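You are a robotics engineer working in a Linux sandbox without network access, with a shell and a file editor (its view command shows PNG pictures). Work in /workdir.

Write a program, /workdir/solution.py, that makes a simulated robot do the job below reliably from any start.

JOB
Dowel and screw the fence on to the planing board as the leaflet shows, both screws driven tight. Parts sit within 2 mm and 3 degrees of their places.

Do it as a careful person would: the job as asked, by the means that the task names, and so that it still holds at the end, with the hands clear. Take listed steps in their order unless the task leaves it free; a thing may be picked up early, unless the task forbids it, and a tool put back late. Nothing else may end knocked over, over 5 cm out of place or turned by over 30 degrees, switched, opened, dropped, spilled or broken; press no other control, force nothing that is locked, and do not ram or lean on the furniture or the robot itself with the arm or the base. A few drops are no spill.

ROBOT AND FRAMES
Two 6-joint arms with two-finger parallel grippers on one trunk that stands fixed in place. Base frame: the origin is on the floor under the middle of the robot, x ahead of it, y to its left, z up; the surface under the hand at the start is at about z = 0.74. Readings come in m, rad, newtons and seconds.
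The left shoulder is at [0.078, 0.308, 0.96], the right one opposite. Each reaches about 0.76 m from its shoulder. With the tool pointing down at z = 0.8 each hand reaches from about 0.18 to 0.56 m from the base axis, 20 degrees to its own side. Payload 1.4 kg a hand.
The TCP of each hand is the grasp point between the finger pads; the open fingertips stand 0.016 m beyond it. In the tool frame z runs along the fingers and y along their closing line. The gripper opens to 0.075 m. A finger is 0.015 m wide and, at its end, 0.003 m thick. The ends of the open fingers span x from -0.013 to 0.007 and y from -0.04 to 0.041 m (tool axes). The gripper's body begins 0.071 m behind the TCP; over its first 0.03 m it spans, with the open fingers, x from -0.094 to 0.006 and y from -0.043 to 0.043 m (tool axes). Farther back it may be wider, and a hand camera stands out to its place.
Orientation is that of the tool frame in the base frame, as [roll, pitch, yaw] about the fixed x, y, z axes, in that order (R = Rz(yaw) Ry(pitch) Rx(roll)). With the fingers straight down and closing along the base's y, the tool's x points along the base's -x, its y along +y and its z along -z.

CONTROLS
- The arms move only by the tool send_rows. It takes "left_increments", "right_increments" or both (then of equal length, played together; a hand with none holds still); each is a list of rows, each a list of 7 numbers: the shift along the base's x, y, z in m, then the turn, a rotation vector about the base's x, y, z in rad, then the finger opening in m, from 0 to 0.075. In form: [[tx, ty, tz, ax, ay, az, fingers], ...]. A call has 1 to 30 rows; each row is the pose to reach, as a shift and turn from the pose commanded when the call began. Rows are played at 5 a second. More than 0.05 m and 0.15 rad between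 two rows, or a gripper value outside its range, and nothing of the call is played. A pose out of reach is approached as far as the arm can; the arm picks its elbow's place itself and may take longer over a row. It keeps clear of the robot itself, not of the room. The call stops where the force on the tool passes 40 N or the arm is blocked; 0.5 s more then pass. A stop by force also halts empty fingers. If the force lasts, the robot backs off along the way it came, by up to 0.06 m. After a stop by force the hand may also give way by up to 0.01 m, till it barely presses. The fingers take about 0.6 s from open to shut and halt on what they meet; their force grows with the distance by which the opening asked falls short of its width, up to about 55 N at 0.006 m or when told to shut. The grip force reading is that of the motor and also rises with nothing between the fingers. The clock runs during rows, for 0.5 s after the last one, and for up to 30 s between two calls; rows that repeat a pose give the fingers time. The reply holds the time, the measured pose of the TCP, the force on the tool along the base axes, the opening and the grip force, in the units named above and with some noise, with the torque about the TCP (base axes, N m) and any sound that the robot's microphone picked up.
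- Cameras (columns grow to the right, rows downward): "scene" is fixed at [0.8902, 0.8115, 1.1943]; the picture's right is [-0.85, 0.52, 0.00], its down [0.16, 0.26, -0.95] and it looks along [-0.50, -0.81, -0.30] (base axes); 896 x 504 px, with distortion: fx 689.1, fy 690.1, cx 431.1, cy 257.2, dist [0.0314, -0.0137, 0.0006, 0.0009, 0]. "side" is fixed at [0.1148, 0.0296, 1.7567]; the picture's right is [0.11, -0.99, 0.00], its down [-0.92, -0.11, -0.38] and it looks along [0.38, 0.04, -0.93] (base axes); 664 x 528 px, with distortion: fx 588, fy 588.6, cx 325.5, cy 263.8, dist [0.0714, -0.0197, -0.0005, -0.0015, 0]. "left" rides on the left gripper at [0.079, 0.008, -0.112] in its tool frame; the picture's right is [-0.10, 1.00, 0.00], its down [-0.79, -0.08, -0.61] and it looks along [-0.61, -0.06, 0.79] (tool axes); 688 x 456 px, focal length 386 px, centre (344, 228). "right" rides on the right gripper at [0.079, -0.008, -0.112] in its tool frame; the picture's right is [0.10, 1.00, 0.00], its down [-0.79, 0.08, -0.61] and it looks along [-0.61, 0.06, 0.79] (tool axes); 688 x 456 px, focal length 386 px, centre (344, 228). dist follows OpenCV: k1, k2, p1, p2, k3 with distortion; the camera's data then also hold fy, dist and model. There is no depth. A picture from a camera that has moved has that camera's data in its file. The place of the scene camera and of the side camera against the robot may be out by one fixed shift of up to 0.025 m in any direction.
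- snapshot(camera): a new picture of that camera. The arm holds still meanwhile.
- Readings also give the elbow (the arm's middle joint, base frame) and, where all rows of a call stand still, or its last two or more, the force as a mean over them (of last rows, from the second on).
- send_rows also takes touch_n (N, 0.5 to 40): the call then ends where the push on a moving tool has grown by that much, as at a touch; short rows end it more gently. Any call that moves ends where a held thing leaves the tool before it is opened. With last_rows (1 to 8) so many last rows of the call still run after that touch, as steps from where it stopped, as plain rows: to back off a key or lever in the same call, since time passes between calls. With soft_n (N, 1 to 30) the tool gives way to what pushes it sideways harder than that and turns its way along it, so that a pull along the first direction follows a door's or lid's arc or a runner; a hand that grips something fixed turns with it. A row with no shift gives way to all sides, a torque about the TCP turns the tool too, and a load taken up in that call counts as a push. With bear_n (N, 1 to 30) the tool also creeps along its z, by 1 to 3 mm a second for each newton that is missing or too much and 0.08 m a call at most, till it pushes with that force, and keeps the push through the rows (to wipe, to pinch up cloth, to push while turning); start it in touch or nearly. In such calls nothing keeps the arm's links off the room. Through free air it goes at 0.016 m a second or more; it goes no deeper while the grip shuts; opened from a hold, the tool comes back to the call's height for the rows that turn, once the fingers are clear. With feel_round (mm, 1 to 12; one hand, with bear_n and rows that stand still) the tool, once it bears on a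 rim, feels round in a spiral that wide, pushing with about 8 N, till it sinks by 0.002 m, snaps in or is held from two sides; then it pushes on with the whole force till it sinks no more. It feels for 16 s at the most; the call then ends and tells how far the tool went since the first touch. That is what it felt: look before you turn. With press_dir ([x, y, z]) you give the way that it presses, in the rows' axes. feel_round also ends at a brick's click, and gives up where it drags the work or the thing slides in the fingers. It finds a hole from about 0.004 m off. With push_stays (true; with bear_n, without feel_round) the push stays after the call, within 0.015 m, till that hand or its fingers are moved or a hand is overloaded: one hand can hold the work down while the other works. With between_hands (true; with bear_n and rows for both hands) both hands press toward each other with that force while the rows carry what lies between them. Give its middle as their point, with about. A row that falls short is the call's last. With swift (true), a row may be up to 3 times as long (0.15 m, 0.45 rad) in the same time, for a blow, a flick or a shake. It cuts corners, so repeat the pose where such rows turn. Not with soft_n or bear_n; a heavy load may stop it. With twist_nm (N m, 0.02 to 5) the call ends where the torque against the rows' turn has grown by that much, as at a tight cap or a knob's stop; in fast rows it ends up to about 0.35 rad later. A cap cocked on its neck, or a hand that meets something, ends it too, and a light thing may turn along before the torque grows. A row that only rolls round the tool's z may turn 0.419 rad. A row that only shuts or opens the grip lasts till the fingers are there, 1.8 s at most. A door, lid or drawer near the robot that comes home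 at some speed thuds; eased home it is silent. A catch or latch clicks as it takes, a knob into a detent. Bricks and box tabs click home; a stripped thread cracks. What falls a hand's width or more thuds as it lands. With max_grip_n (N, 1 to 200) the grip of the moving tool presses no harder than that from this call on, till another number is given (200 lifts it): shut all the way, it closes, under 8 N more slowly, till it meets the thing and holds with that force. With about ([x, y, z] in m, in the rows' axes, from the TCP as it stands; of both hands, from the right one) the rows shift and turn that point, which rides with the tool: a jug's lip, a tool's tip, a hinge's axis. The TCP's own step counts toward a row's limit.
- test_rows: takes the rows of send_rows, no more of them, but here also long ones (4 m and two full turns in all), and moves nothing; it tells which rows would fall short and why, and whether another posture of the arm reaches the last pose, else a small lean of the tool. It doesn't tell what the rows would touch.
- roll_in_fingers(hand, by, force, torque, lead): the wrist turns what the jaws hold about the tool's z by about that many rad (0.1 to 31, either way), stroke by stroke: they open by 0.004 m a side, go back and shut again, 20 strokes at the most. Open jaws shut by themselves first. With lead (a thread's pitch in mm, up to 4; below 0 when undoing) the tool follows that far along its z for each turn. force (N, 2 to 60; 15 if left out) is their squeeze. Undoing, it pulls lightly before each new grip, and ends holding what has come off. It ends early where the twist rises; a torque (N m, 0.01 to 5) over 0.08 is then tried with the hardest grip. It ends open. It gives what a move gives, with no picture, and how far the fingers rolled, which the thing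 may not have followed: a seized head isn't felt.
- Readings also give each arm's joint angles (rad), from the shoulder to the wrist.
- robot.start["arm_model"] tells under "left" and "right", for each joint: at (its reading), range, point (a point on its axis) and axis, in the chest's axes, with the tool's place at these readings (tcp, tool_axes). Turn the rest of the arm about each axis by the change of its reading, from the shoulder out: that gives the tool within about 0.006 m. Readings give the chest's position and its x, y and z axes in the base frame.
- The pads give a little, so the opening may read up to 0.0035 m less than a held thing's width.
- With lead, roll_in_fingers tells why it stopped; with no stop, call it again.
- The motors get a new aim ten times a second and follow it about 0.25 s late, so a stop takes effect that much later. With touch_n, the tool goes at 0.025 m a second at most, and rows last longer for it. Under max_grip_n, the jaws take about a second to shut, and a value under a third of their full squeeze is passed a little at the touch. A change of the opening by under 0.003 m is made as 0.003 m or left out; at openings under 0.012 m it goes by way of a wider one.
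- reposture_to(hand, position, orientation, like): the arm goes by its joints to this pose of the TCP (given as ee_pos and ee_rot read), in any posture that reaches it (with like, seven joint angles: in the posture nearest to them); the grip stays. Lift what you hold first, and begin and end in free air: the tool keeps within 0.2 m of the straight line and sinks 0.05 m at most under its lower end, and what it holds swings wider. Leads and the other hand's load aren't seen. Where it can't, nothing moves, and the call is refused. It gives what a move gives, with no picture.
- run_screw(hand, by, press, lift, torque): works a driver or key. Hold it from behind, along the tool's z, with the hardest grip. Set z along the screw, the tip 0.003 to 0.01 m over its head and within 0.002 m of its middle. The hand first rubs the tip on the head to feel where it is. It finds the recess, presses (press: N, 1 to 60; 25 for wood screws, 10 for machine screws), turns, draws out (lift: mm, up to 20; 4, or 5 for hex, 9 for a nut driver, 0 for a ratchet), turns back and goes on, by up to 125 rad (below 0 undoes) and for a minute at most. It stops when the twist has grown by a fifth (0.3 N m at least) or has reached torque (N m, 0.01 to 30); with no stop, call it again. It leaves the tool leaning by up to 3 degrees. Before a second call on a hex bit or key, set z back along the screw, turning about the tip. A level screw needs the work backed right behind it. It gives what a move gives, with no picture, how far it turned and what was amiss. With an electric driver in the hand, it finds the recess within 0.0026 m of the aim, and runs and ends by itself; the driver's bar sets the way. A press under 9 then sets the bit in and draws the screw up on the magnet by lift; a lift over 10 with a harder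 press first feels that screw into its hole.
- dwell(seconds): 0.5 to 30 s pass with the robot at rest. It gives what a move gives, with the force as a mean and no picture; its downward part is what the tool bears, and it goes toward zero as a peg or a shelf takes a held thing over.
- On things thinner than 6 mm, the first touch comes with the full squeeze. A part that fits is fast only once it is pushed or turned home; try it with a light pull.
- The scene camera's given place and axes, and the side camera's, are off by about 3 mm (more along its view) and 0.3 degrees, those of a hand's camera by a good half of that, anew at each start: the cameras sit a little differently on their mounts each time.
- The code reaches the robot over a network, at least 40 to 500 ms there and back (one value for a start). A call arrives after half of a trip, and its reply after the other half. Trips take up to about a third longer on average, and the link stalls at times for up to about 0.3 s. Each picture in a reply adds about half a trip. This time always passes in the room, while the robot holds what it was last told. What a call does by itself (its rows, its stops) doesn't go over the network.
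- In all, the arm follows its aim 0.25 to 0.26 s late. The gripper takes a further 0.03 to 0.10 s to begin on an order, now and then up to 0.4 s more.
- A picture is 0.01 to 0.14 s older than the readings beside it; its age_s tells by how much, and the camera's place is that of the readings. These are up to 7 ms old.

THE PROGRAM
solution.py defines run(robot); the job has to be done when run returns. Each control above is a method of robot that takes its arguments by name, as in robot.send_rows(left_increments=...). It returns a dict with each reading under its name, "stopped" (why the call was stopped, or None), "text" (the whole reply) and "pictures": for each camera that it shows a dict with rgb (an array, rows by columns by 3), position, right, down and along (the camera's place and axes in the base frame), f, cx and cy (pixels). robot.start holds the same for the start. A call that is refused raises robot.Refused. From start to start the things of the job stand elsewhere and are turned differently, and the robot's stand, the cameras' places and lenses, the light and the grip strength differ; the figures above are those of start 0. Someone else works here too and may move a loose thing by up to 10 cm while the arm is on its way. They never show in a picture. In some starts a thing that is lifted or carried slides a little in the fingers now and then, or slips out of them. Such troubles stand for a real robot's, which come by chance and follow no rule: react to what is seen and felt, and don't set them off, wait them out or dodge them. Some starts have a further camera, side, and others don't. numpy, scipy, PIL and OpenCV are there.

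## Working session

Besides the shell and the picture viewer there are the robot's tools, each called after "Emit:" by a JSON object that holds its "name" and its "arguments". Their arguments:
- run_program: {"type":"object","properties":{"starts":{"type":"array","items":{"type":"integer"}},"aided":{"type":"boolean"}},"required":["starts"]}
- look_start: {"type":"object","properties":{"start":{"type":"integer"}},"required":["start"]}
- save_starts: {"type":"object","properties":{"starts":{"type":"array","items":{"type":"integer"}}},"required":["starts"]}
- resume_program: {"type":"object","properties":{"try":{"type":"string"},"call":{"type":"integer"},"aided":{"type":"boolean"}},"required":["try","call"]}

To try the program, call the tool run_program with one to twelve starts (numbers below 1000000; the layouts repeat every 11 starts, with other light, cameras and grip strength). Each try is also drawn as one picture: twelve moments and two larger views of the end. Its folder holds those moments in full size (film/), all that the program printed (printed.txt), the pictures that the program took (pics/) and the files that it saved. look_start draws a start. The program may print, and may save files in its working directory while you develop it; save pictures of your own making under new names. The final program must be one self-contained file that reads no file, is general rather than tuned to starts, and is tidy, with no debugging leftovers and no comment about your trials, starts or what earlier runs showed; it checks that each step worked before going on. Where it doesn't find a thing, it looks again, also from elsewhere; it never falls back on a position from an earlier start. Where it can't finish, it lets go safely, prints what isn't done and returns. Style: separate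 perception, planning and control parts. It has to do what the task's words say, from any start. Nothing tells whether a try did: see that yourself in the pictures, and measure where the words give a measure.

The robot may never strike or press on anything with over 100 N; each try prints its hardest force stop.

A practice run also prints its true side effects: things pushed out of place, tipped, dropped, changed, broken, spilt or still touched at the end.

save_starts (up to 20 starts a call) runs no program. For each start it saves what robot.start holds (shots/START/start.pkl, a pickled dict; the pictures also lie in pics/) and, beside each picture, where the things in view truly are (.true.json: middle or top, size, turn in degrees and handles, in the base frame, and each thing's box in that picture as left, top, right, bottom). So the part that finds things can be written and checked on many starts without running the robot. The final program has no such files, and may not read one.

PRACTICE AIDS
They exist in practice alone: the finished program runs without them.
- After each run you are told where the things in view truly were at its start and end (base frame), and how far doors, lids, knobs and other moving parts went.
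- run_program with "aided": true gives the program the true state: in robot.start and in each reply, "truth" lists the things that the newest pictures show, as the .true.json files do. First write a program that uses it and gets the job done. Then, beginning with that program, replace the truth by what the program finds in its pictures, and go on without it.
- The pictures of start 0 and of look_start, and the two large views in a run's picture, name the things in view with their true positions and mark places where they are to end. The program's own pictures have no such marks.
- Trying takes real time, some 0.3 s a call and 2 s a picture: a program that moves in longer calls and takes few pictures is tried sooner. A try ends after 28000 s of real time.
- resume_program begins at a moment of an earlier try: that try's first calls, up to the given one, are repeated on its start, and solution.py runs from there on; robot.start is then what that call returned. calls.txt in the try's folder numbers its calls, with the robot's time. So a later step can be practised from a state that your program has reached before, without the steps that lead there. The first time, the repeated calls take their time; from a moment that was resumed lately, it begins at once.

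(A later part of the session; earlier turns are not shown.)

```bash
cd /workdir; cat src/20_view.py
```

```text
# =============================================================================
# Perception: pictures, and fitting the edges of known shapes to them
# =============================================================================

def sample(image, pixels):
    """Bilinear lookup at an array of (column, row) pairs."""
    pixels = np.asarray(pixels, np.float32)
    flat = pixels.reshape(-1, 2)
    padded = np.zeros((-(-len(flat) // 1024) * 1024 or 1024, 2), np.float32)
    padded[:len(flat)] = flat
    found = cv2.remap(image, padded.reshape(-1, 1024, 2), None, cv2.INTER_LINEAR, borderMode=cv2.BORDER_REPLICATE)
    return found.reshape((-1,) + image.shape[2:])[:len(flat)].reshape(pixels.shape[:-1] + image.shape[2:])


def grow(mask, pixels):
    disc = cv2.getStructuringElement(cv2.MORPH_ELLIPSE, (2 * pixels + 1, 2 * pixels + 1))
    return cv2.dilate(mask.astype(np.uint8), disc) > 0


class View:
    """A hand camera's picture, with its colours told apart and the camera's calibrated pose."""

    def __init__(self, picture, read, posture, opening, calibration):
        self.side, self.posture, self.opening, self.calibration = posture.side, posture, opening, calibration
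        self.rgb = picture["rgb"].astype(np.float32)
        self.linear = (self.rgb / 255) ** 2.2
        self.focal = picture["f"]
        self.centre = np.array([picture["cx"], picture["cy"]]) - 0.5
        self.size = np.array(self.rgb.shape[1::-1])
        u, _, v = np.linalg.svd(np.c_[picture["right"], picture["down"], picture["along"]])
        self.given_mount = inverse(read) @ pose(u @ v, picture["position"])
        self.update()
        self.gripper = self._gripper_mask()
        self.hidden = grow(self.gripper, 5)
        self._classify()

    def update(self):
        """Takes over the latest calibration."""
        self.tool = self.calibration.true(self.posture)
        self.mount = self.calibration.mount(self.side, self.given_mount)
        self.camera = self.tool @ self.mount

    def pixels(self, in_camera):
        return self.focal * in_camera[..., :2] / np.maximum(in_camera[..., 2:], 1e-3) + self.centre

    def project(self, points):
        return self.pixels(apply(inverse(self.camera), points))

    def project_held(self, in_tool):
        return self.pixels(apply(inverse(self.mount), in_tool))

    def rays(self, pixels):
        flat = (np.asarray(pixels, float) - self.centre) / self.focal
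        return unit(np.concatenate([flat, np.ones_like(flat[..., :1])], -1)) @ self.camera[:3, :3].T

    def on_level(self, pixels, height):
        """The points at that height which the pixels show."""
        rays = self.rays(pixels)
        return self.camera[:3, 3] + rays * ((height - self.camera[2, 3]) / np.minimum(rays[..., 2:], -1e-3))

    def shows(self, pixels, border=3):
        inside = np.all((pixels >= border) & (pixels <= self.size - 1 - border), -1)
        return inside & (sample(self.hidden.astype(np.float32), pixels) < 0.5)

    def outline(self, pixels):
        """Mask of the convex hull of some pixels."""
        mask = np.zeros(self.rgb.shape[:2], np.uint8)
        corners = np.round(np.clip(np.reshape(pixels, (-1, 2)), -4000, 4000)).astype(np.int32)
        cv2.fillConvexPoly(mask, cv2.convexHull(corners), 1)
        return mask > 0

    def _gripper_mask(self):
        mask = self.outline(self.project_held(list(itertools.product((-0.094, FINGER_NEAR), (-0.046, 0.046), (-0.09, PALM)))))
        for sign in (-1, 1):
            for slab in zip(FINGER, FINGER[1:]):
                corners = [(x, sign * (self.opening / 2 + y), z)
                           for z, thick, far in slab for x in (far, FINGER_NEAR) for y in (0, thick)]
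                mask |= self.outline(self.project_held(corners))
        return mask

    def _classify(self):
        """Colours as log ratios against the bench's green, which takes out the camera's cast."""
        smooth = cv2.GaussianBlur(self.rgb, (0, 0), 0.9) + 4
        red, blue = np.log(smooth[..., 0] / smooth[..., 1]), np.log(smooth[..., 2] / smooth[..., 1])
        palm = self.project_held(np.mgrid[0.006:0.007:1, -0.03:0.03:30j, -0.08:-0.072:6j].reshape(3, -1).T)
        guess = (np.array([np.median(sample(red, palm)) - 0.17, np.median(sample(blue, palm)) - 0.23]),
                 3 * np.median(sample(smooth[..., 1].copy(), palm)))
        green, level = self.calibration.bench_colours.get(self.side, guess)
        for _ in range(5):
            near = (np.hypot(red - green[0], blue - green[1]) < 0.08) & ~self.hidden
            if near.sum() > 1500:
                green = np.array([red[near].mean(), blue[near].mean()])
                level = np.median(smooth[..., 1][near])
        if near.sum() > 40000 and self.tool[2, 2] < -0.95:
            self.calibration.bench_colours.setdefault(self.side, (green, level))
        self.red, self.blue = red - green[0], blue - green[1]
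        self.light = np.log(smooth[..., 1] / level)
        seen = ~self.gripper
        self.bench = seen & (np.abs(self.red) < 0.11) & (self.blue < 0.16) & (self.blue > -0.3)
        self.floor = seen & (self.blue > 0.4) & (self.red < 0.1)
        self.bare = self.bench | self.floor
        self.timber = seen & (self.red > 0.16) & (self.blue < 0.2)
        self.walnut = self.timber & (self.red + 0.85 * self.blue > 0.365) & (self.red > 0.25) & (self.light < 0.35)
        self.wood = self.timber & ~self.walnut
        self.steel = seen & (self.blue > 0.09) & (self.red > 0.05) & (self.red - self.blue < 0.16) & (self.light > -0.55)
        self.green = seen & (self.red < -0.3) & (self.blue < 0.1)


class Shape:
    """Points along the sharp edges of a solid. Each has the normal of the face it bounds and a way out of that face."""

    def __init__(self):
        self.points, self.normals, self.outward = (np.zeros((0, 3)) for _ in range(3))
        self.rim = np.zeros(0, bool)
        self.sharp = True

    def _add(self, points, normal, outward, rim):
        self.points = np.r_[self.points, points]
        self.normals = np.r_[self.normals, np.broadcast_to(normal, points.shape)]
        self.outward = np.r_[self.outward, np.broadcast_to(outward, points.shape)]
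        self.rim = np.r_[self.rim, np.full(len(points), rim)]

    def edge(self, a, b, normal, outward, pitch=0.005):
        count = max(3, int(norm(np.subtract(b, a)) / pitch))
        share = (np.arange(count)[:, None] + 0.5) / count
        self._add(np.add(a, share * np.subtract(b, a)), normal, outward, False)

    def face(self, low, high, normal, pitch=0.005, skip=()):
        """The four edges of an axis-parallel face."""
        axes = [k for k in range(3) if normal[k] == 0]
        for across, along in (axes, axes[::-1]):
            for sign, level in ((-1, low[across]), (1, high[across])):
                a, b, outward = np.array(low, float), np.array(high, float), np.eye(3)[across] * sign
                a[across] = b[across] = level
                if not any(np.allclose(outward, way) for way in skip):
                    self.edge(a, b, normal, outward, pitch)

    def creases(self, eye):
        """Which points lie between two faces that the eye sees."""
        return self.sharp & (np.sum(unit(eye - self.points) * self.outward, 1) > 0.2)

    def hole(self, centre, radius, count=12):
        angles = np.arange(count) * 2 * np.pi / count
        ring = np.c_[np.cos(angles), np.sin(angles), np.zeros(count)]
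        self._add(np.add(centre, radius * ring), UP, -ring, True)

    @classmethod
    def box(cls, size, holes=(), pitch=0.004):
        """A box that stands on the origin, with holes (x, radius) along the middle of its top."""
        shape = cls()
        x, y, z = size * (0.5, 0.5, 1)
        shape.face((-x, -y, z), (x, y, z), UP, pitch)
        for sign in (-1, 1):
            shape.face((sign * x, -y, 0), (sign * x, y, z), (sign, 0, 0), 2 * pitch, skip=[UP])
            shape.face((-x, sign * y, 0), (x, sign * y, z), (0, sign, 0), 2 * pitch, skip=[UP])
        for along, radius in holes:
            shape.hole((along, 0, z), radius)
        return shape

    @classmethod
    def rod(cls, eye, radius, length):
        """The outline of a round rod along x, as an eye at that place sees it."""
        shape, axis = cls(), np.array([1.0, 0, 0])
        shape.sharp = False
        toward = unit(eye * (0, 1, 1))
        side = np.cross(axis, toward)
        angles = np.linspace(-1, 1, 5)[:, None]
        for sign in (-1, 1):
            half = axis * (length / 2 - 0.001)
            shape.edge(sign * radius * side - half, sign * radius * side + half, toward, sign * side, 0.002)
            ring = np.cos(angles) * toward + np.sin(angles) * side
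            end = sign * axis * (length / 2 - 0.0004)
            if sign * unit(eye - end)[0] > 0.1:
                shape._add(end - radius * ring, sign * axis, -ring, False)
            else:
                shape._add(end + radius * ring, ring, sign * axis, False)
        return shape


class Fit:
    """A shape's pose in the tool frame, and how well the picture bears it out."""

    def __init__(self, view, in_tool, information, expected, matched, scatter):
        self.in_tool, self.information, self.world = in_tool, information, view.tool @ in_tool
        self.expected, self.matched, self.scatter = expected, matched, scatter
        self.share = matched / max(expected, 1)
        self.score = matched * self.share


def find_edges(view, pixels, across, reach, inside, outside):
    """Looks along each normal for the step from an inside to an outside mask; gives its offset and whether it was found."""
    steps = np.arange(-reach - 3, reach + 3.01, 0.5)
    line = pixels[:, None] + steps[None, :, None] * across[:, None]
    along = across[:, None, ::-1] * [1, -1]
    colour = sum(sample(view.linear, line + k * along) for k in (-1, 0, 1)) / 3
    change = colour[:, 2:] - colour[:, :-2]
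    root = np.sqrt(colour + 1e-3)
    strength = np.linalg.norm(root[:, 2:] - root[:, :-2], axis=-1)
    peak = np.zeros_like(strength, bool)
    peak[:, 5:-5] = (strength[:, 5:-5] >= strength[:, 4:-6]) & (strength[:, 5:-5] >= strength[:, 6:-4])
    middle = line[:, 1:-1]
    peak &= sample(inside, middle - 2.2 * across[:, None]) > 0.5
    peak &= sample(outside, middle + 2.2 * across[:, None]) > 0.5
    score = peak * np.minimum(strength, 0.15) * np.exp(-0.5 * (steps[1:-1] / reach) ** 2)
    best, rows = np.clip(np.argmax(score, 1), 4, score.shape[1] - 5), np.arange(len(pixels))
    window = change[rows[:, None], best[:, None] + np.arange(-4, 5)]
    weights = np.einsum("nkc,nc->nk", window, unit(window[:, 4]))
    weights = np.maximum(weights - 0.35 * weights[:, 4:5], 0)
    weights[:, 5:] *= np.cumprod(weights[:, 5:] > 0, 1)
    weights[:, 3::-1] *= np.cumprod(weights[:, 3::-1] > 0, 1)
    offset = steps[1:-1][best] + 0.5 * (weights @ np.arange(-4, 5)) / (weights.sum(1) + 1e-12)
    return offset, (score[rows, best] > 0) & (strength[rows, best] > 0.018)


def fit_shape(view, shape, in_tool, covariance, inside, outside=None, reaches=(8, 5, 3, 2, 2), covered=None):
    """Refines a shape's pose in the tool frame from its edges, with a Gaussian prior on a twist about the TCP."""
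    prior, start = np.linalg.inv(covariance), in_tool
    to_camera = inverse(view.mount)
    inside = inside.astype(np.float32)
    outside = np.ones_like(inside) if outside is None else outside.astype(np.float32)
    anything = np.ones_like(inside)
    for reach in reaches:
        frame = to_camera @ in_tool
        points = apply(frame, shape.points)
        normals, outward = shape.normals @ frame[:3, :3].T, shape.outward @ frame[:3, :3].T
        pixels = view.pixels(points)
        tangent = unit(view.pixels(points + 1e-4 * np.cross(normals, outward)) - pixels)
        across = tangent[:, ::-1] * [1, -1]
        across *= np.sign(np.sum((view.pixels(points + 1e-4 * outward) - pixels) * across, 1))[:, None]
        use = (np.sum(unit(points) * normals, 1) < -0.08) & (points[:, 2] > 0.03) & view.shows(pixels)
        use &= ~shape.rim | (reach <= 3)
        if covered is not None:
            use &= sample(covered.astype(np.float32), pixels) < 0.5
        if use.sum() < 6:
            return Fit(view, start, np.zeros((6, 6)), int(use.sum()), 0, 9.0)
        crease = shape.creases(apply(inverse(frame), np.zeros(3)))
        pixels, across, kind = pixels[use], across[use], np.where(shape.rim, 2, crease)[use]
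        offset, found = np.zeros(len(kind)), np.zeros(len(kind), bool)
        for index in np.unique(kind):
            some = kind == index
            beyond = (outside, inside, anything)[index]
            offset[some], found[some] = find_edges(view, pixels[some], across[some], reach, inside, beyond)
        edges = pixels + offset[:, None] * across
        found &= view.shows(edges)
        for _ in range(3):
            held = apply(in_tool, shape.points[use])
            seen = apply(to_camera, held)
            miss = np.sum((view.pixels(seen) - edges) * across, 1)
            pull = np.c_[across, -np.sum(across * seen[:, :2], 1) / seen[:, 2]] * (view.focal / seen[:, 2:]) @ to_camera[:3, :3]
            jacobian = np.c_[pull, np.cross(held, pull)]
            weight = found / (1 + (miss / (0.25 * reach)) ** 2) / 0.5 ** 2
            information = jacobian.T @ (jacobian * weight[:, None])
            gradient = jacobian.T @ (weight * miss) + prior @ twist_log(in_tool @ inverse(start))
            in_tool = twist_exp(-np.linalg.solve(information + prior, gradient)) @ in_tool
    good = found & (np.abs(miss) < 0.9)
    fit = Fit(view, in_tool, information, int(use.sum()), int(good.sum()), np.median(np.abs(miss[found])) if found.any() else 9.0)
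    fit.edges, fit.good = edges, good
    return fit


def align_roughly(view, shape, in_tool, covariance, evidence, margin):
    """Cross-entropy search for the pose at which the outline has evidence inside it and none outside."""
    random = np.random.default_rng(0)
    to_camera, mean, prior = inverse(view.mount), np.zeros(6), np.linalg.inv(covariance)
    eye = apply(inverse(in_tool), view.mount[:3, 3])
    keep = np.flatnonzero(~shape.rim & ~shape.creases(eye) & (np.sum((eye - shape.points) * shape.normals, 1) > 0))[::2]
    scale = view.focal / norm(eye)
    for band in np.geomspace(margin, 0.003, 7):
        blurred = cv2.GaussianBlur(evidence.astype(np.float32), (0, 0), 0.4 * band * scale)
        blurred[[0, -1]] = blurred[:, [0, -1]] = 0
        twists = random.multivariate_normal(mean, covariance, 500)
        turns = Rotation.from_rotvec(twists[:, 3:]).as_matrix()
        score = -0.5 * np.einsum("ni,ij,nj->n", twists, prior, twists)
        for sign in (1, -1):
            points = apply(in_tool, shape.points[keep] - sign * band * shape.outward[keep])
            placed = points @ turns.transpose(0, 2, 1) + twists[:, None, :3]
            score += sign * sample(blurred, view.pixels(apply(to_camera, placed))).sum(1)
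        best = twists[np.argsort(-score)[:35]]
        mean, covariance = best.mean(0), 1.4 * np.cov(best.T) + 1e-12 * np.eye(6)
    return twist_exp(mean) @ in_tool


def lying(view, frame, shift, turn, doubt=1.0):
    """Covariance, in the tool frame, of a thing that lies flat: it may have slid and turned, and the arm has its doubt."""
    lever = adjoint(inverse(view.tool) @ frame)
    slide = spread((shift, shift, 0), (0, 0, turn))
    return lever @ slide @ lever.T + spread(0.0015 * doubt, 0.3 * DEG * doubt)


def locate(view, shape, frame, covariance, inside, evidence, covered=None):
    """The best fit of a shape near a pose in the base frame."""
    in_tool = inverse(view.tool) @ frame
    fit = fit_shape(view, shape, in_tool, covariance, inside, covered=covered)
    for margin in (0.008, 0.02):
        if fit.share < 0.93:
            rough = align_roughly(view, shape, in_tool, covariance, evidence, margin)
            other = fit_shape(view, shape, rough, covariance, inside, covered=covered)
            fit = max(fit, other, key=lambda f: f.score)
    return fit


class Plan:
    """A grid over the bench, seen from above: rows run along x, columns along y."""

    CELL = 0.0025
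    CORNER = np.array([0.15, -0.6])
    SHAPE = (320, 460)

    @classmethod
    def places(cls, cells):
        return cls.CORNER + cls.CELL * np.asarray(cells)

    @classmethod
    def cells(cls, points):
        return (np.asarray(points)[..., :2] - cls.CORNER) / cls.CELL

    @classmethod
    def warp(cls, view, image, height):
        """What an image of the view shows on the level at that height; zero where it shows nothing."""
        level = np.array([[0, cls.CELL, cls.CORNER[0]], [cls.CELL, 0, cls.CORNER[1]], [0, 0, height], [0, 0, 1]])
        lens = np.array([[view.focal, 0, view.centre[0]], [0, view.focal, view.centre[1]], [0, 0, 1]])
        matrix = lens @ inverse(view.camera)[:3] @ level
        rows, columns = np.ogrid[:cls.SHAPE[0], :cls.SHAPE[1]]
        ahead = matrix[2, 0] * columns + matrix[2, 1] * rows + matrix[2, 2] > 0.02
        return ahead * cv2.warpPerspective(image.astype(np.float32), matrix, cls.SHAPE[::-1],
                                           flags=cv2.INTER_LINEAR | cv2.WARP_INVERSE_MAP)

    @classmethod
    def footprint(cls, frame, size):
        corners = apply(frame, np.array([(-1, -1, 0), (1, -1, 0), (1, 1, 0), (-1, 1, 0)]) * size / 2)
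        mask = np.zeros(cls.SHAPE, np.uint8)
        cv2.fillConvexPoly(mask, np.round(16 * cls.cells(corners)[:, ::-1]).astype(np.int32), 1, shift=4)
        return mask > 0


def search_box(views, votes, size, count, height=TABLE):
    """The likeliest places for a box that lies at that height. Votes gives a view's pixels for (1) and against (-1)."""
    levels = [Plan.warp(view, votes(view), height + size[2]) for view in views]
    against = np.min(levels, 0)
    evidence = np.where(against < -0.5, against, np.max(levels, 0))[::2, ::2].astype(np.float32)
    cell, ring = 2 * Plan.CELL, 0.015
    half = int((np.hypot(*size[:2]) / 2 + 2 * ring) / cell)
    grid = np.stack(np.mgrid[-half:half + 1, -half:half + 1], -1) * cell
    yaws, scores = np.arange(-90, 90, 4) * DEG, []
    for yaw in yaws:
        outside = np.max(np.abs(grid @ rot_z(yaw)[:2, :2]) - size[:2] / 2, -1)
        inner, outer = outside < 0, (outside > 0) & (outside < ring)
        scores.append(cv2.filter2D(evidence, -1, inner / inner.sum() - 0.5 * outer / outer.sum(), borderType=cv2.BORDER_CONSTANT))
    best, turn = np.max(scores, 0), np.argmax(scores, 0)
    peaks = np.argwhere((best == ndimage.maximum_filter(best, 7)) & (best > 0.4))
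    peaks = sorted(map(tuple, peaks), key=lambda peak: -best[peak])[:count]
    return [flat_pose(*Plan.places(2 * np.array(peak)), yaws[turn[peak]], height) for peak in peaks]
```

```bash
cd /workdir; cat src/30_plan.py; cat dev/harness.py dev/e9.py dev/e17.py dev/off.py dev/log.py dev/n dev/build.py dev/ed.py
```

```text
# =============================================================================
# Planning: room for the hands, routes, viewpoints and grips
# =============================================================================

@functools.lru_cache(maxsize=None)
def hand_points(opening):
    """Points on the hand's skin in the tool frame; all but the fingers' carry a margin."""
    points = []
    for z in (0.016, 0.012, 0.007, 0.0, -0.008, -0.016, -0.025, -0.034, -0.043, -0.052):
        thick, far = (np.interp(-z, -FINGER[:, 0], FINGER[:, k]) for k in (1, 2))
        points += [(x, sign * (opening / 2 + y), z)
                   for x in (FINGER_NEAR, (FINGER_NEAR + far) / 2, far) for y in (0, thick) for sign in (-1, 1)]
    wide = max(0.052, opening / 2 + 0.03)
    points += itertools.product(np.linspace(-0.096, 0.01, 5), np.linspace(-wide, wide, 7), (PALM, -0.104))
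    ball = unit([way for way in itertools.product((-1, 0, 1), repeat=3) if any(way)])
    points += list(CAMERA + 0.022 * ball) + [(x, 0, -0.1) for x in (0.03, 0.05)]
    return np.array(points)


class Space:
    """Tells how clear of the things on the bench, and of the other arm, a hand and what it holds would be."""

    def __init__(self, hand, heights, other=None):
        self.hand, self.calibration = hand, hand.calibration
        self.heights = heights
        self.wide = cv2.dilate(heights, cv2.getStructuringElement(cv2.MORPH_ELLIPSE, (37, 37)))
        self.others = self._balls(other, other.tool, other.asked, other.cargo) if other else (np.zeros((1, 3)), np.zeros(1))

    @staticmethod
    def _above(heights, points):
        cells = np.clip(np.round(Plan.cells(points)).astype(int), 0, np.array(Plan.SHAPE) - 1)
        return float(np.min(points[:, 2] - TABLE - heights[cells[:, 0], cells[:, 1]]))

    def _balls(self, hand, tool, opening, cargo):
        """Centres and radii that cover an arm; the first seven cover it from the elbow to the palm."""
        _, joints, _ = hand.arm.chain(hand.arm.joints(self.calibration.nominal(hand.side, tool)))
        limb = np.r_[np.linspace(joints[2], joints[3], 5), joints[4:5], apply(tool, [(-0.044, 0, -0.125)])]
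        parts = np.r_[[(-0.044, 0, -0.075), (-0.012, 0, -0.03), (0, 0, 0.005), CAMERA], cargo[::4]]
        radii = np.r_[[0.05] * 7, 0.07, 0.03 + opening / 2, 0.015 + opening / 2, 0.025, np.full(len(cargo[::4]), 0.02)]
        return np.r_[limb, apply(tool, parts)], radii

    def clearance(self, tool, opening, cargo=np.zeros((0, 3))):
        centres, radii = self._balls(self.hand, tool, opening, cargo)
        apart = np.linalg.norm(centres[:, None] - self.others[0], axis=-1) - radii[:, None] - self.others[1]
        skin = apply(tool, np.r_[hand_points(round(opening, 3)), cargo])
        return min(self._above(self.heights, skin), self._above(self.wide, centres[:7]) - 0.05, float(apart.min()))

    def clear_of(self, points):
        return self._above(self.heights, points) > -0.0015

    def room(self, tool):
        return self.calibration.room(self.hand.side, tool)

    def allows(self, tool, opening, room=0.004, hover=HOVER):
        """Whether the hand can come straight down to a pose at which it touches something."""
        return (min(self.room(tool), self.room(raised(tool, hover))) > room
                and min(self.clearance(raised(tool, height), opening) for height in (0, hover)) > -0.0015)

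    def route(self, goal, opening):
        """A dense path to the goal, straight in the joints where that is clear and by detours where not; or None."""
        hand, arm = self.hand, self.hand.arm
        base = self.calibration.base(hand.side)
        opening = max(opening, hand.opening)

        def joints(tool):
            return np.clip(arm.joints(inverse(base) @ tool), arm.low + 0.04, arm.high - 0.04)

        ends = (hand.tool, goal)
        first, last = (arm.joints(inverse(base) @ tool) for tool in ends)
        spare = [self.clearance(tool, opening, hand.cargo) for tool in ends]
        random = np.random.default_rng(0)
        ways = [[first, last]]
        for lifts in itertools.product((0, 0.03, 0.07), repeat=2):
            inner = [joints(raised(tool, lift)) for tool, lift in zip(ends, lifts)]
            ways.append([first, *inner, last])
            for _ in range(25):
                via = np.clip((inner[0] + inner[1]) / 2 + random.normal(0, 0.35, 6), arm.low + 0.1, arm.high - 0.1)
                via[2] = max(via[2], 0.5)
                ways.append([first, inner[0], via, inner[1], last])
        weights = np.array([3, 3, 2, 1, 1, 0.5])
        ways.sort(key=lambda way: np.linalg.norm(np.diff(way, axis=0) * weights, axis=1).sum())
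        for way in ways:
            path = [base @ arm.forward(q) for a, b in zip(way, way[1:])
                    for q in np.linspace(a, b, 2 + int(norm((b - a) * weights) / 0.1))[1:]]
            if all(self.clearance(tool, opening, hand.cargo) > self._needed(tool, ends, spare) for tool in path):
                return path[:-1] + [goal]
        return None

    @staticmethod
    def _needed(tool, ends, spare):
        """The clearance wanted on the way; near its ends, no more than they have."""
        return min(0.022, *(own - 0.002 + 0.25 * max(0, gap(tool, end)[0] - 0.01) for end, own in zip(ends, spare)))

    def bearing(self, point):
        """The direction from the arm's base to a point."""
        way = point - self.hand.arm.base
        return np.arctan2(way[1], way[0])

    def turn(self, tool):
        """How far to the left of the arm's own direction the fingers point."""
        return wrap(np.arctan2(tool[1, 2], tool[0, 2]) - self.bearing(tool[:3, 3]))

    def viewpoint(self, eye, points, distance, yaw, tilt, spots=((0, -0.33), (-0.5, -0.1), (0.5, -0.1), (-0.55, 0.2), (0.55, 0.2))):
        """A pose from which the camera sees the points, with about that yaw and tilt; or None. Eye is a view of its own."""
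        middle, options = np.mean(points, 0), []
        for turn, lean, spot, farther in itertools.product(np.arange(-120, 121, 15) * DEG, np.arange(-35, 56, 10) * DEG,
                                                           spots, (1, 1.2, 1.5, 0.85)):
            rotation = aim(self.bearing(middle) + turn, lean)
            sight = eye.mount[:3, 3] + distance * farther * eye.mount[:3, :3] @ unit((*spot, 1))
            cost = abs(wrap(self.bearing(middle) + turn - yaw)) + 2 * abs(lean - tilt) + 1.5 * abs(farther - 1)
            options.append((cost, pose(rotation, middle - rotation @ sight)))
        best = (np.inf, None)
        for cost, tool in sorted(options, key=lambda option: option[0]):
            if cost >= best[0]:
                break
            if self.room(tool) > 0.008 and self.clearance(tool, 0) > 0.02:
                hidden = 1 - eye.shows(eye.project_held(apply(inverse(tool), points)), border=15).mean()
                best = min(best, (cost + 4 * hidden, tool), key=lambda option: option[0])
        return best[1]

    def outlooks(self, eye, points, target):
        """Poses from which the camera sees the points from the side."""
        found = []
        for turn, lean, spot, distance in itertools.product(np.arange(-90, 91, 15) * DEG, np.arange(15, 56, 10) * DEG,
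                                                            ((-0.45, -0.25), (0.45, -0.25)), (0.17, 0.2, 0.24, 0.28, 0.33, 0.39, 0.46)):
            rotation = aim(self.bearing(target) + turn, lean)
            ray = eye.mount[:3, :3] @ unit((*spot, 1))
            tool = pose(rotation, target - rotation @ (eye.mount[:3, 3] + distance * ray))
            if self.room(tool) > 0.008 and self.clearance(tool, 0) > 0.025:
                ray = rotation @ ray
                hidden = 1 - eye.shows(eye.project_held(apply(inverse(tool), points)), border=10).mean()
                found.append(Outlook(tool, np.arctan2(ray[1], ray[0]), distance * (1 + 3 * hidden + 2 * abs(ray[2] + 0.6))))
        return found


Outlook = collections.namedtuple("Outlook", "tool way error")


def best_outlook(outlooks, partners):
    """The outlook that fixes a point best together with one of the partners."""
    (_, ways, errors), (_, other_ways, other_errors) = zip(*outlooks), zip(*partners)
    doubt = np.hypot.outer(errors, other_errors) / (np.abs(np.sin(np.subtract.outer(ways, other_ways))) + 1e-6)
    return outlooks[np.argmin(doubt.min(1) - 0.01 * np.array(errors))]


def pinch(rotation, point):
    """The tool's pose with its lowest fingertip corner at a point."""
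    return pose(rotation, point - rotation @ lowest_corner(rotation))


def lowest_corner(rotation):
    return min((np.array([x, 0, 0.0168]) for x in (FINGER_NEAR, -0.002)), key=lambda corner: (rotation @ corner)[2])


class Grip:
    """A way to take a thing: the hand, the tool's pose, how wide it opens, and the opening's range when it holds."""

    def __init__(self, space, tool, opening, holding, cost=0.0, grounded=True):
        self.space, self.hand, self.tool = space, space.hand, tool
        self.opening, self.holding, self.cost, self.grounded = opening, holding, cost, grounded

    def follow(self, before, after):
        """Moves the grip along with its thing."""
        self.tool = after @ inverse(before) @ self.tool
        if gap(before, after)[0] > 0.015 or self.space.room(self.tool) < -0.004:
            raise Trouble("a thing is no longer where it was")

    def feasible(self):
        return self.space.allows(self.tool, self.opening, 0.002)

    def rated(self):
        """Its cost, which rises toward the edge of the workspace."""
        return self.cost + 0.03 / (0.004 + max(0.0, self.space.room(self.tool)))


def ranked(grips):
    return (grip for grip in sorted(grips, key=Grip.rated) if grip.feasible())


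def dowel_grips(spaces, dowel):
    """Grips that carry a dowel as it lies: across it, or by its ends."""
    ground = dowel[:3, 3] - UP * DOWEL_RADIUS
    grips = []
    for space, quarter, tilt in itertools.product(spaces, range(4), (-25, 0, 15, 30, 40, 45, 49, 52, 54)):
        endwise = quarter % 2
        for skew in (0,) if endwise else (0, -10, 10, -20, 20, -30, 30):
            rotation = aim(yaw_of(dowel) + (90 * quarter + skew) * DEG, tilt * DEG)
            sizes = (0.046, (0.026, 0.033)) if endwise else (0.026, (0.004, 0.016))
            cost = 1.5 * endwise + abs(skew) / 12 + abs(tilt - 25) / 25
            grips.append(Grip(space, pinch(rotation, ground), *sizes, cost))
    return ranked(grips)


def upright_grips(space, dowel):
    """Grips that hold a dowel by its rear half, so that the camera sees it end on and the wrist can set it upright."""
    ground = dowel[:3, 3] - UP * DOWEL_RADIUS
    return ranked(Grip(space, pinch(aim(yaw_of(dowel) + half, tilt * DEG), ground), 0.024, (0.004, 0.0095), abs(tilt - 58))
                  for half in (0, np.pi) for tilt in (58, 56))


def centred(held):
    """A long thing's pose in the tool frame once the fingers have squared it up."""
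    axis = int(abs(held[1, 1]) < abs(held[1, 0]))
    across = held[:3, 1 - axis]
    return pose(turn_between(across, np.array([0, np.sign(across[1]), 0])) @ held[:3, :3], held[:3, 3] * (1, 0, 1))


def dowel_places(bed):
    """Places on the bed from which a dowel can be taken with the camera hanging over the bed's near edge."""
    return [bed @ flat_pose(-0.005, y, turn * DEG, BED_SIZE[2] + DOWEL_RADIUS)
            for turn in (0, 15, -15, 30, -30) for y in (0.03, 0.06, 0.0, 0.09)]


def roomiest(space, tools, opening, hover):
    """Of the poses that are allowed, the one farthest inside the workspace."""
    rooms = [min(space.room(tool), space.room(raised(tool, hover))) for tool in tools]
    for index in np.argsort(rooms)[::-1]:
        if space.allows(raised(tools[index], 0.003), opening, 0.004, hover):
            return tools[index]
    raise Trouble(f"the {space.hand.side} hand can't get there")


def upright_over(space, held, mouth):
    """The tool's pose with the held dowel upright and its end on a point."""
    standing = [pose(rot_z(yaw) @ rot_y(np.pi / 2), mouth + UP * DOWEL_LENGTH / 2) for yaw in np.arange(0, 360, 5) * DEG]
    return roomiest(space, [frame @ inverse(held) for frame in standing], 0.026, 0.025)


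def fingertips_on(space, point, proud):
    """The tool's pose with the shut fingers' end on a point, leaning so that the push goes through the wrist."""
    for tilt in np.r_[15:50:5, 10, 5, 0] * DEG:
        rotation = aim(space.bearing(point), tilt)
        tool = pose(rotation, point - rotation @ FINGER_END)
        if space.allows(raised(tool, proud), 0, 0.015, 0.02):
            return tool
    raise Trouble(f"the {space.hand.side} hand can't get there")


def fence_grips(spaces, fence):
    """Grips across the fence that will do to carry it. A skewed one swings it round as the fingers shut, so it needs room."""
    grips = []
    for space, half, offset, skew, tilt in itertools.product(spaces, (0, np.pi), (0, 0.02, 0.035, 0.05), (0, -12, 12, -22, 22, -30, 30, -36, 36),
                                                             (-20, 0, 10, 20, 30, 38, 44, 48, 52)):
        rotation = aim(yaw_of(fence) + half + skew * DEG, tilt * DEG)
        ground = apply(fence @ pose(rot_z(half)), (-offset, 0, 0))
        tool = pinch(rotation, ground + 0.008 * bool(skew) * unit(rotation[:, 2] * (1, 1, 0)))
        if space.room(tool) > 0:
            swings = [pose(rot_z(turn), ground - rot_z(turn) @ ground) @ fence for turn in np.linspace(0, skew * DEG, 4)[2:]]
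            if not skew or all(space.clear_of(apply(swing, box_skin(FENCE_SIZE))) for swing in swings):
                grips.append(Grip(space, tool, 0.075 if skew else 0.058, (0.035, 0.046), 40 * offset + abs(tilt - 20) / 20 + abs(skew) / 10))
    return ranked(grips)


def seating_grips(space, fence, seat):
    """Grips across the fence's middle, clear of its foot, with which the hand can also set it on its seat."""
    grips = []
    for half, tilt in itertools.product((0, np.pi), (0, 10, 20, 30)):
        tool = pinch(aim(yaw_of(fence) + half, tilt * DEG), apply(fence, (0, 0, 0.005)))
        if any(space.room(seat @ pose(rot_z(turn)) @ inverse(fence) @ raised(tool, 0.02)) > 0.012 for turn in (0, np.pi)):
            grips.append(Grip(space, tool, 0.058, (0.035, 0.043), abs(tilt - 10) / 20, grounded=False))
    return ranked(grips)


def fence_places(bed):
    return [bed @ flat_pose(0.025, y, turn * DEG, BED_SIZE[2])
            for turn in (0, 15, -15, 30, -30, 45, -45, 60, -60) for y in (0.04, 0.07)]


def both_ways(places):
    return [place @ pose(rot_z(turn)) for place in places for turn in (0, np.pi)]


def staging(grips, thing, places, onward):
    """The first grip that can put a thing at one of the places, from which there is a way onward; and that place."""
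    places = both_ways([place for place in places if onward(place)])
    for grip in grips:
        for place in places:
            if grip.space.allows(place @ inverse(centred(inverse(grip.tool) @ thing)), grip.opening, 0.012):
                return grip, place
    return None, None


def driver_grip(space, driver):
    """A grip on the driver's body from the side, since the wrist can't reach over it."""
    tool = pose(aim(yaw_of(driver), 62 * DEG), apply(driver, UP * DRIVER_GRIP))
    return Grip(space, tool, 0.075, (0.034, 0.047), grounded=False)


def bit_over(space, held, point, turn):
    """The tool's pose with the held driver upright and its bit on a point, the fingers turned from the arm by about that much."""
    tools = [pose(rot_z(yaw), point) @ inverse(held) for yaw in np.arange(0, 360, 5) * DEG]
    for tool in sorted(tools, key=lambda tool: abs(space.turn(tool) - turn)):
        if space.allows(tool, 0.042, 0.01, 0.05):
            return tool
    raise Trouble("the driver can't be brought there")


def upright(tool, held, point):
    """The pose nearest to the tool's that has the held driver upright and its bit on a point."""
    rotation = turn_between(tool[:3, :3] @ held[:3, 2], UP) @ tool[:3, :3]
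    return pose(rotation, point - rotation @ held[:3, 3])
import pickle,time,os,traceback,io
np.set_printoptions(precision=4,suppress=True,linewidth=170)
class Rec:
    def __init__(s,robot,base=0): s.r=robot; s.start=robot.start; s.Refused=robot.Refused; s.n=base; s.f=open('log.pkl','wb'); s.put('start',{},robot.start)
    def put(s,n,a,rep):
        r={k:v for k,v in rep.items() if k!='pictures'}
        r['pictures']={c:{**p,'rgb':cv2.imencode('.png',p['rgb'],[cv2.IMWRITE_PNG_COMPRESSION,1])[1]} for c,p in rep.get('pictures',{}).items()}
        r['n']=s.n; pickle.dump((n,a,r),s.f); s.f.flush()
    def __getattr__(s,n):
        def f(**a):
            rep=getattr(s.r,n)(**a); s.n+=1; s.put(n,a,rep); return rep
        return f
REC=[None]; NOTES=[None]
def extra(rep): return [l for l in rep['text'].split('\n') if not l.startswith(('left_','right_','chest','clock','right joints','left joints'))]
def mm(v,n=1): return np.round(np.asarray(v)*1000,n)
def dg(v,n=2): return np.round(np.asarray(v)/DEG,n)
def note(*a):
    if NOTES[0] is None: NOTES[0]=open('notes.txt','w')
    print(REC[0].n if REC[0] else '',*a,file=NOTES[0],flush=True)
class _P(pickle.Pickler):
    def persistent_id(s,o):
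        if isinstance(o,Rec): return ('rec','')
        if isinstance(o,type) and globals().get(o.__name__) is o: return ('g',o.__name__)
        if isinstance(o,Box): return ('g',o.name.upper())
class _U(pickle.Unpickler):
    def persistent_load(s,p): return REC[0] if p[0]=='rec' else globals()[p[1]]
_look=Hand.look
def _logged(self):
    v=_look(self)
    with open('views.pkl','ab') as f: pickle.dump(dict(n=REC[0].n,side=v.side,read=self.read,posture=v.posture.__dict__,opening=v.opening,terms={k:t.copy() for k,t in self.calibration.terms.items()},held=self.held,bench=dict(self.calibration.bench_colours)),f)
    return v
Hand.look=_logged
def checkpoint(job,tag):
    eyes=job.crew.eyes
    for v in eyes.values():
        for k in list(v.__dict__):
            if k in ('linear','red','blue','light'): del v.__dict__[k]
    job.crew.link.readings.pop('pictures',None)
    with open(f'{tag}.pkl','wb') as f: _P(f).dump((REC[0].n,job))
    note('CHECKPOINT',tag)
def restore(robot,path):
    REC[0]=Rec(robot); n,job=_U(open(path,'rb')).load(); REC[0].n=n; _fix(job); return job
def _fix(job):
    c=job.crew.calibration
    for h in (job.crew.left,job.crew.right): h.__dict__.setdefault('adrift',False)
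    if not hasattr(c,'bench_colours'): c.bench_colours={'left':(np.array([-.04,-.39]),95),'right':(np.array([-.02,-.345]),100)}
    return job
def start(robot):
    REC[0]=Rec(robot); return REC[0]
def tr(link,names,cam='side'):
    T=link.call('snapshot',camera=cam)['truth']
    note('  T',' | '.join(f"{t['name'][-6:]} {t.get('pivot',t['centre'])} y{t.get('yaw',t.get('now'))} t{t.get('tilt',t.get('axis'))}" for t in T if any(n in t['name'] for n in names)))
    return T
def st(h,tag=''):
    note(tag,'tcp',mm(h.tool[:3,3]),'F',h._reading('ft_force'),'M',np.array(h._reading('moment')),'w',mm(h.opening),h._reading('grasp_force'),extra(h.link.readings))
def guarded(f):
    def run(robot):
        try: f(robot)
        except Exception as e: note(traceback.format_exc()[-900:]); print('FAILED',repr(e))
    return run
class J: pass
def trace(cls,names,what,cam='scene'):
    for nm in names:
        def wrap_(f,nm=nm):
            def g(self,*a,**k):
                r=f(self,*a,**k); T=self.link.call('snapshot',camera=cam)['truth']
                note(nm,self.push and self.push[0][0][2],mm(self.tool[:3,3]),self._reading('ft_force'),mm(self.opening),'|'.join(f"{t.get('pivot',t['centre'])} y{t.get('yaw')} t{t.get('tilt')}" for t in T if what(t))); return r
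            return g
        setattr(cls,nm,wrap_(getattr(cls,nm)))
def persist(step,recover,n=4):
    for k in range(n):
        try: return step()
        except Trouble as t:
            note('TROUBLE',t); recover(k)
    raise Trouble('gave up')
def truth(self):
    T=self.crew.link.call('snapshot',camera='scene')['truth']
    return T,[t for t in T if 'shaft' in t['name']][0]
def report(self,tag,goal):
    hand=self.hand; T,sh=truth(self)
    sc=min([t for t in T if 'wood screw' in t['name']] or [dict(centre=[0,0,0],yaw=0,tilt=0)],key=lambda t:norm(np.subtract(t['centre'],sh['pivot'])))
    note(tag,mm(apply(hand.tool,self.bit)-apply(goal,self.bit)),dg(difference(hand.tool,goal)[3:],1),'F',hand._reading('ft_force')[2],hand._reading('moment'),'| sh',mm(sh['pivot'],0),sh['axis'][:2],sh['now'],'| sc',mm(sc['centre'],0),sc['yaw'],sc['tilt'],[l for l in extra(self.crew.link.readings) if 'so far' not in l and 'snap' not in l][:0])
    return sh,sc
@guarded
def run(robot):
    job=J(); job.crew=crew=Crew(start(robot)); S=scene=crew.scene
    crew.first_survey()
    note('clock',crew.link.readings['clock'],'sightings',len(crew.calibration.sightings),'misfit',round(crew.calibration.misfit),len(crew.calibration.marks))
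    for k,f in S.frames.items(): note(k,mm(f[:2,3]),dg(yaw_of(f)))
    for f in S.dowels: note('dowel',mm(f[:2,3]),dg(yaw_of(f)))
    checkpoint(job,'survey')
    D=Dowelling(crew)
    trace(Hand,['shove'],lambda t:'fence' in t['name'] and t['centre'][1]<-.2 or ('dowel' in t['name'] and t['tilt']<9))
    for hole in (0,1):
        persist(lambda:D.fit(hole),D.recover); checkpoint(job,f'dowel{hole}')
    F=Fencing(crew)
    persist(F.fit,F.recover); checkpoint(job,'fence')
@guarded
def run(robot):
    job=restore(robot,'/workdir/runs/037_start0/fence.pkl'); crew=job.crew; scene=crew.scene; hand=crew.right; left=crew.left
    scene.place(FENCE,scene[BED]@FENCE_SEAT); hand.adrift=True; hand.lift(.01)
    job.S=S=Screwing(crew); S._take_driver(); checkpoint(job,'driver')
    for k in (0,1):
        S._pick(k); checkpoint(job,f'screw{k}')
        S._insert(k); left.look(); S._drive(k); checkpoint(job,f'driven{k}')
    S.put_away(); crew.park(hand); crew.sight(hand,FENCE); crew.park(hand); tr(crew.link,['shaft','wood screw','fence'],'scene')
import sys,pickle,json,glob; sys.path.insert(0,'/workdir/dev')
exec(''.join(open(f).read() for f in sorted(glob.glob('/workdir/src/*.py'))))
exec(open('/workdir/dev/harness.py').read())
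from log import load,pic,last; from mont import mont
def note(*a): print('  note',*a)
def getjob(path): return _fix(_U(open(path,'rb')).load()[1])
def allof(path):
    out=[];f=open(path,'rb')
    while True:
        try: out.append(pickle.load(f))
        except EOFError: return out
def views(run):
    """call number -> function that gives the View as the program had it"""
    L={r['n']:r for n,a,r in load(run)}; out={}
    S=load(sorted(glob.glob('/workdir/runs/018_start0'))[0])[0][2]
    if 'arm_model' in L[min(L)]: S=L[min(L)]
    kin={s:Kinematics(S['arm_model'][s],S['chest position']) for s in ('left','right')}
    for d in allof(run+'/views.pkl'):
        def make(d=d,cal=None):
            if cal is None: cal=Calibration(kin); cal.terms=d['terms']; cal.bench_colours=dict(d.get('bench',{}))
            v=View(pic(L[d['n']]['pictures'][d['side']]),d['read'],Posture(**d['posture']),d['opening'],cal); v.held=d['held']; return v
        out[d['n']]=make
    return out
def paint(v):
    im=v.rgb.copy()*.45
    for m,c in ((v.bench,(0,90,0)),(v.wood,(130,120,0)),(v.walnut,(140,0,0)),(v.floor,(0,0,130)),(v.gripper,(60,0,60))): im[m]+=c
    return im.clip(0,255).astype(np.uint8)
def dots(im,px,c,s=1,r=8):
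    for p in np.reshape(px,(-1,2)):
        if np.all(np.abs(p)<3000): cv2.circle(im,tuple(np.round((p+.5)*s*8-4).astype(int)),r,c,-1,cv2.LINE_AA,3)
    return im
def rgb(v,s=1): return cv2.resize(v.rgb.astype(np.uint8),None,fx=s,fy=s,interpolation=cv2.INTER_CUBIC)
def show(ims,cols=2,scale=1,labels=None): mont(ims,'/workdir/v/m.png',cols,scale,labels or [str(i) for i in range(len(ims))])
def layout(k):
    T={}
    for f in glob.glob(f'/workdir/shots/{k}/pics/*.true.json'):
        for t in json.load(open(f))['things']:
            L=T.setdefault(t['name'],[])
            if not any(np.allclose(t['centre'],u['centre'],atol=.002) for u in L): L.append(t)
    return T
def yawtilt(T):
    z=T[:3,2]; y=T[:3,1]; yaw=np.arctan2(-y[0],y[1]); f=np.array([np.cos(yaw),np.sin(yaw),0]); return dg([yaw,np.arctan2(z@f,-z[2])],0)
def truecrew(k):
    class R: pass
    R.start=pickle.load(open(f'/workdir/shots/{k}/start.pkl','rb')); crew=Crew(R); S=crew.scene; S.clutter[:]=0; S.green[:]=True
    T=pickle.load(open('/workdir/dev/layouts.pkl','rb'))[k]
    for n,L in T.items():
        for t in L:
            if 'size' not in t or 'foot_top_z' not in t: continue
            c=t['centre']; f=flat_pose(c[0],c[1],t['yaw']*DEG)
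            if 'bed' in n: S.frames['bed']=flat_pose(c[0],c[1],wrap((t['yaw']-90)*DEG,np.pi))
            elif 'fence' in n: S.frames['fence']=f
            elif n=='tool block': S.frames['block']=f
            elif n=='screw stand': S.frames['stand']=f
            elif 'dowel' in n: S.dowels.append(flat_pose(c[0],c[1],(t['yaw']+90)*DEG,.744))
            elif 'screw' in n or c[0]>1.1 or abs(c[1])>.58: continue
            else:
                m=Plan.footprint(f,np.array(t['size'])); S.clutter[m]=np.maximum(S.clutter[m],min(.048,t['foot_top_z'][1]-.74))
    W=T.get('wood screw',[])
    if S[STAND] is None and len(W)==2:
        a,b=sorted((np.array(w['centre']) for w in W),key=lambda c:c[0]); y=np.arctan2(*(b-a)[1::-1]); S.frames['stand']=flat_pose(*a[:2],y)@pose(place=(-.015,0,0))
    return crew
import os,sys,pickle,cv2,numpy as np,glob
sys.path.insert(0,'/workdir/dev')
from mont import mont
def load(path):
    out=[];f=open(path+'/log.pkl','rb')
    while True:
        try: out.append(pickle.load(f))
        except EOFError: return out
def pic(p): return {**p,'rgb':cv2.imdecode(p['rgb'],1)}
def last(k=1): return sorted(glob.glob('/workdir/runs/*'))[-k]
if __name__=='__main__':
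    path=sys.argv[1] if sys.argv[1]!='-' else last()
    L=load(path); sh=[(r.get('n',i),a['camera'],r['pictures'][a['camera']]) for i,(n,a,r) in enumerate(L) if n=='snapshot' and a['camera'] in os.environ.get('CAM','left right')]
    print(path,' '.join(f'{i}{c[0:2]}' for i,c,p in sh))
    sel=eval(sys.argv[2]); sh=sh[sel] if isinstance(sel,slice) else [s for s in sh if s[0] in sel]
    crop=eval(sys.argv[5]) if len(sys.argv)>5 else (0,0,999,999)
    mont([pic(p)['rgb'][crop[1]:crop[3],crop[0]:crop[2]] for i,c,p in sh],'/workdir/v/m.png',int(sys.argv[3]),float(sys.argv[4]),[f'{i}{c}' for i,c,p in sh])
#!/bin/bash
# dev/n [run] : notes
r=${1:-$(ls -d /workdir/runs/* | tail -1)}; [ -d "$r" ] || r=$(ls -d /workdir/runs/$1* | tail -1)
sed 's/  */ /g; s/\[ /[/g; s/ \]/]/g; s/\. / /g; s/\.\]/]/g; s/ \[\]$//' $r/notes.txt | cut -c1-${W:-240}
import glob,sys
src=''.join(open(f).read() for f in sorted(glob.glob('/workdir/src/*.py')))
open('/workdir/dev/sol.py','w').write(src)
if len(sys.argv)>1 and sys.argv[1]=='final': open('/workdir/solution.py','w').write(src)
elif len(sys.argv)>1:
    open('/workdir/solution.py','w').write(src+'\n'+open('/workdir/dev/harness.py').read()+'\n'+open(sys.argv[1]).read())
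def sub(f,a,b,n=1):
    f='/workdir/src/'+[x for x in __import__('os').listdir('/workdir/src') if x.startswith(str(f))][0] if isinstance(f,int) or len(f)<3 else f
    s=open(f).read(); assert s.count(a)>=1,(f,a); assert n==0 or s.count(a)==1,('many',f,a); open(f,'w').write(s.replace(a,b))
def between(f,a,b,new):
    f='/workdir/src/'+[x for x in __import__('os').listdir('/workdir/src') if x.startswith(str(f))][0]
    s=open(f).read(); i=s.index(a); j=s.index(b,i+1) if b else len(s); open(f,'w').write(s[:i]+new+s[j:])
```

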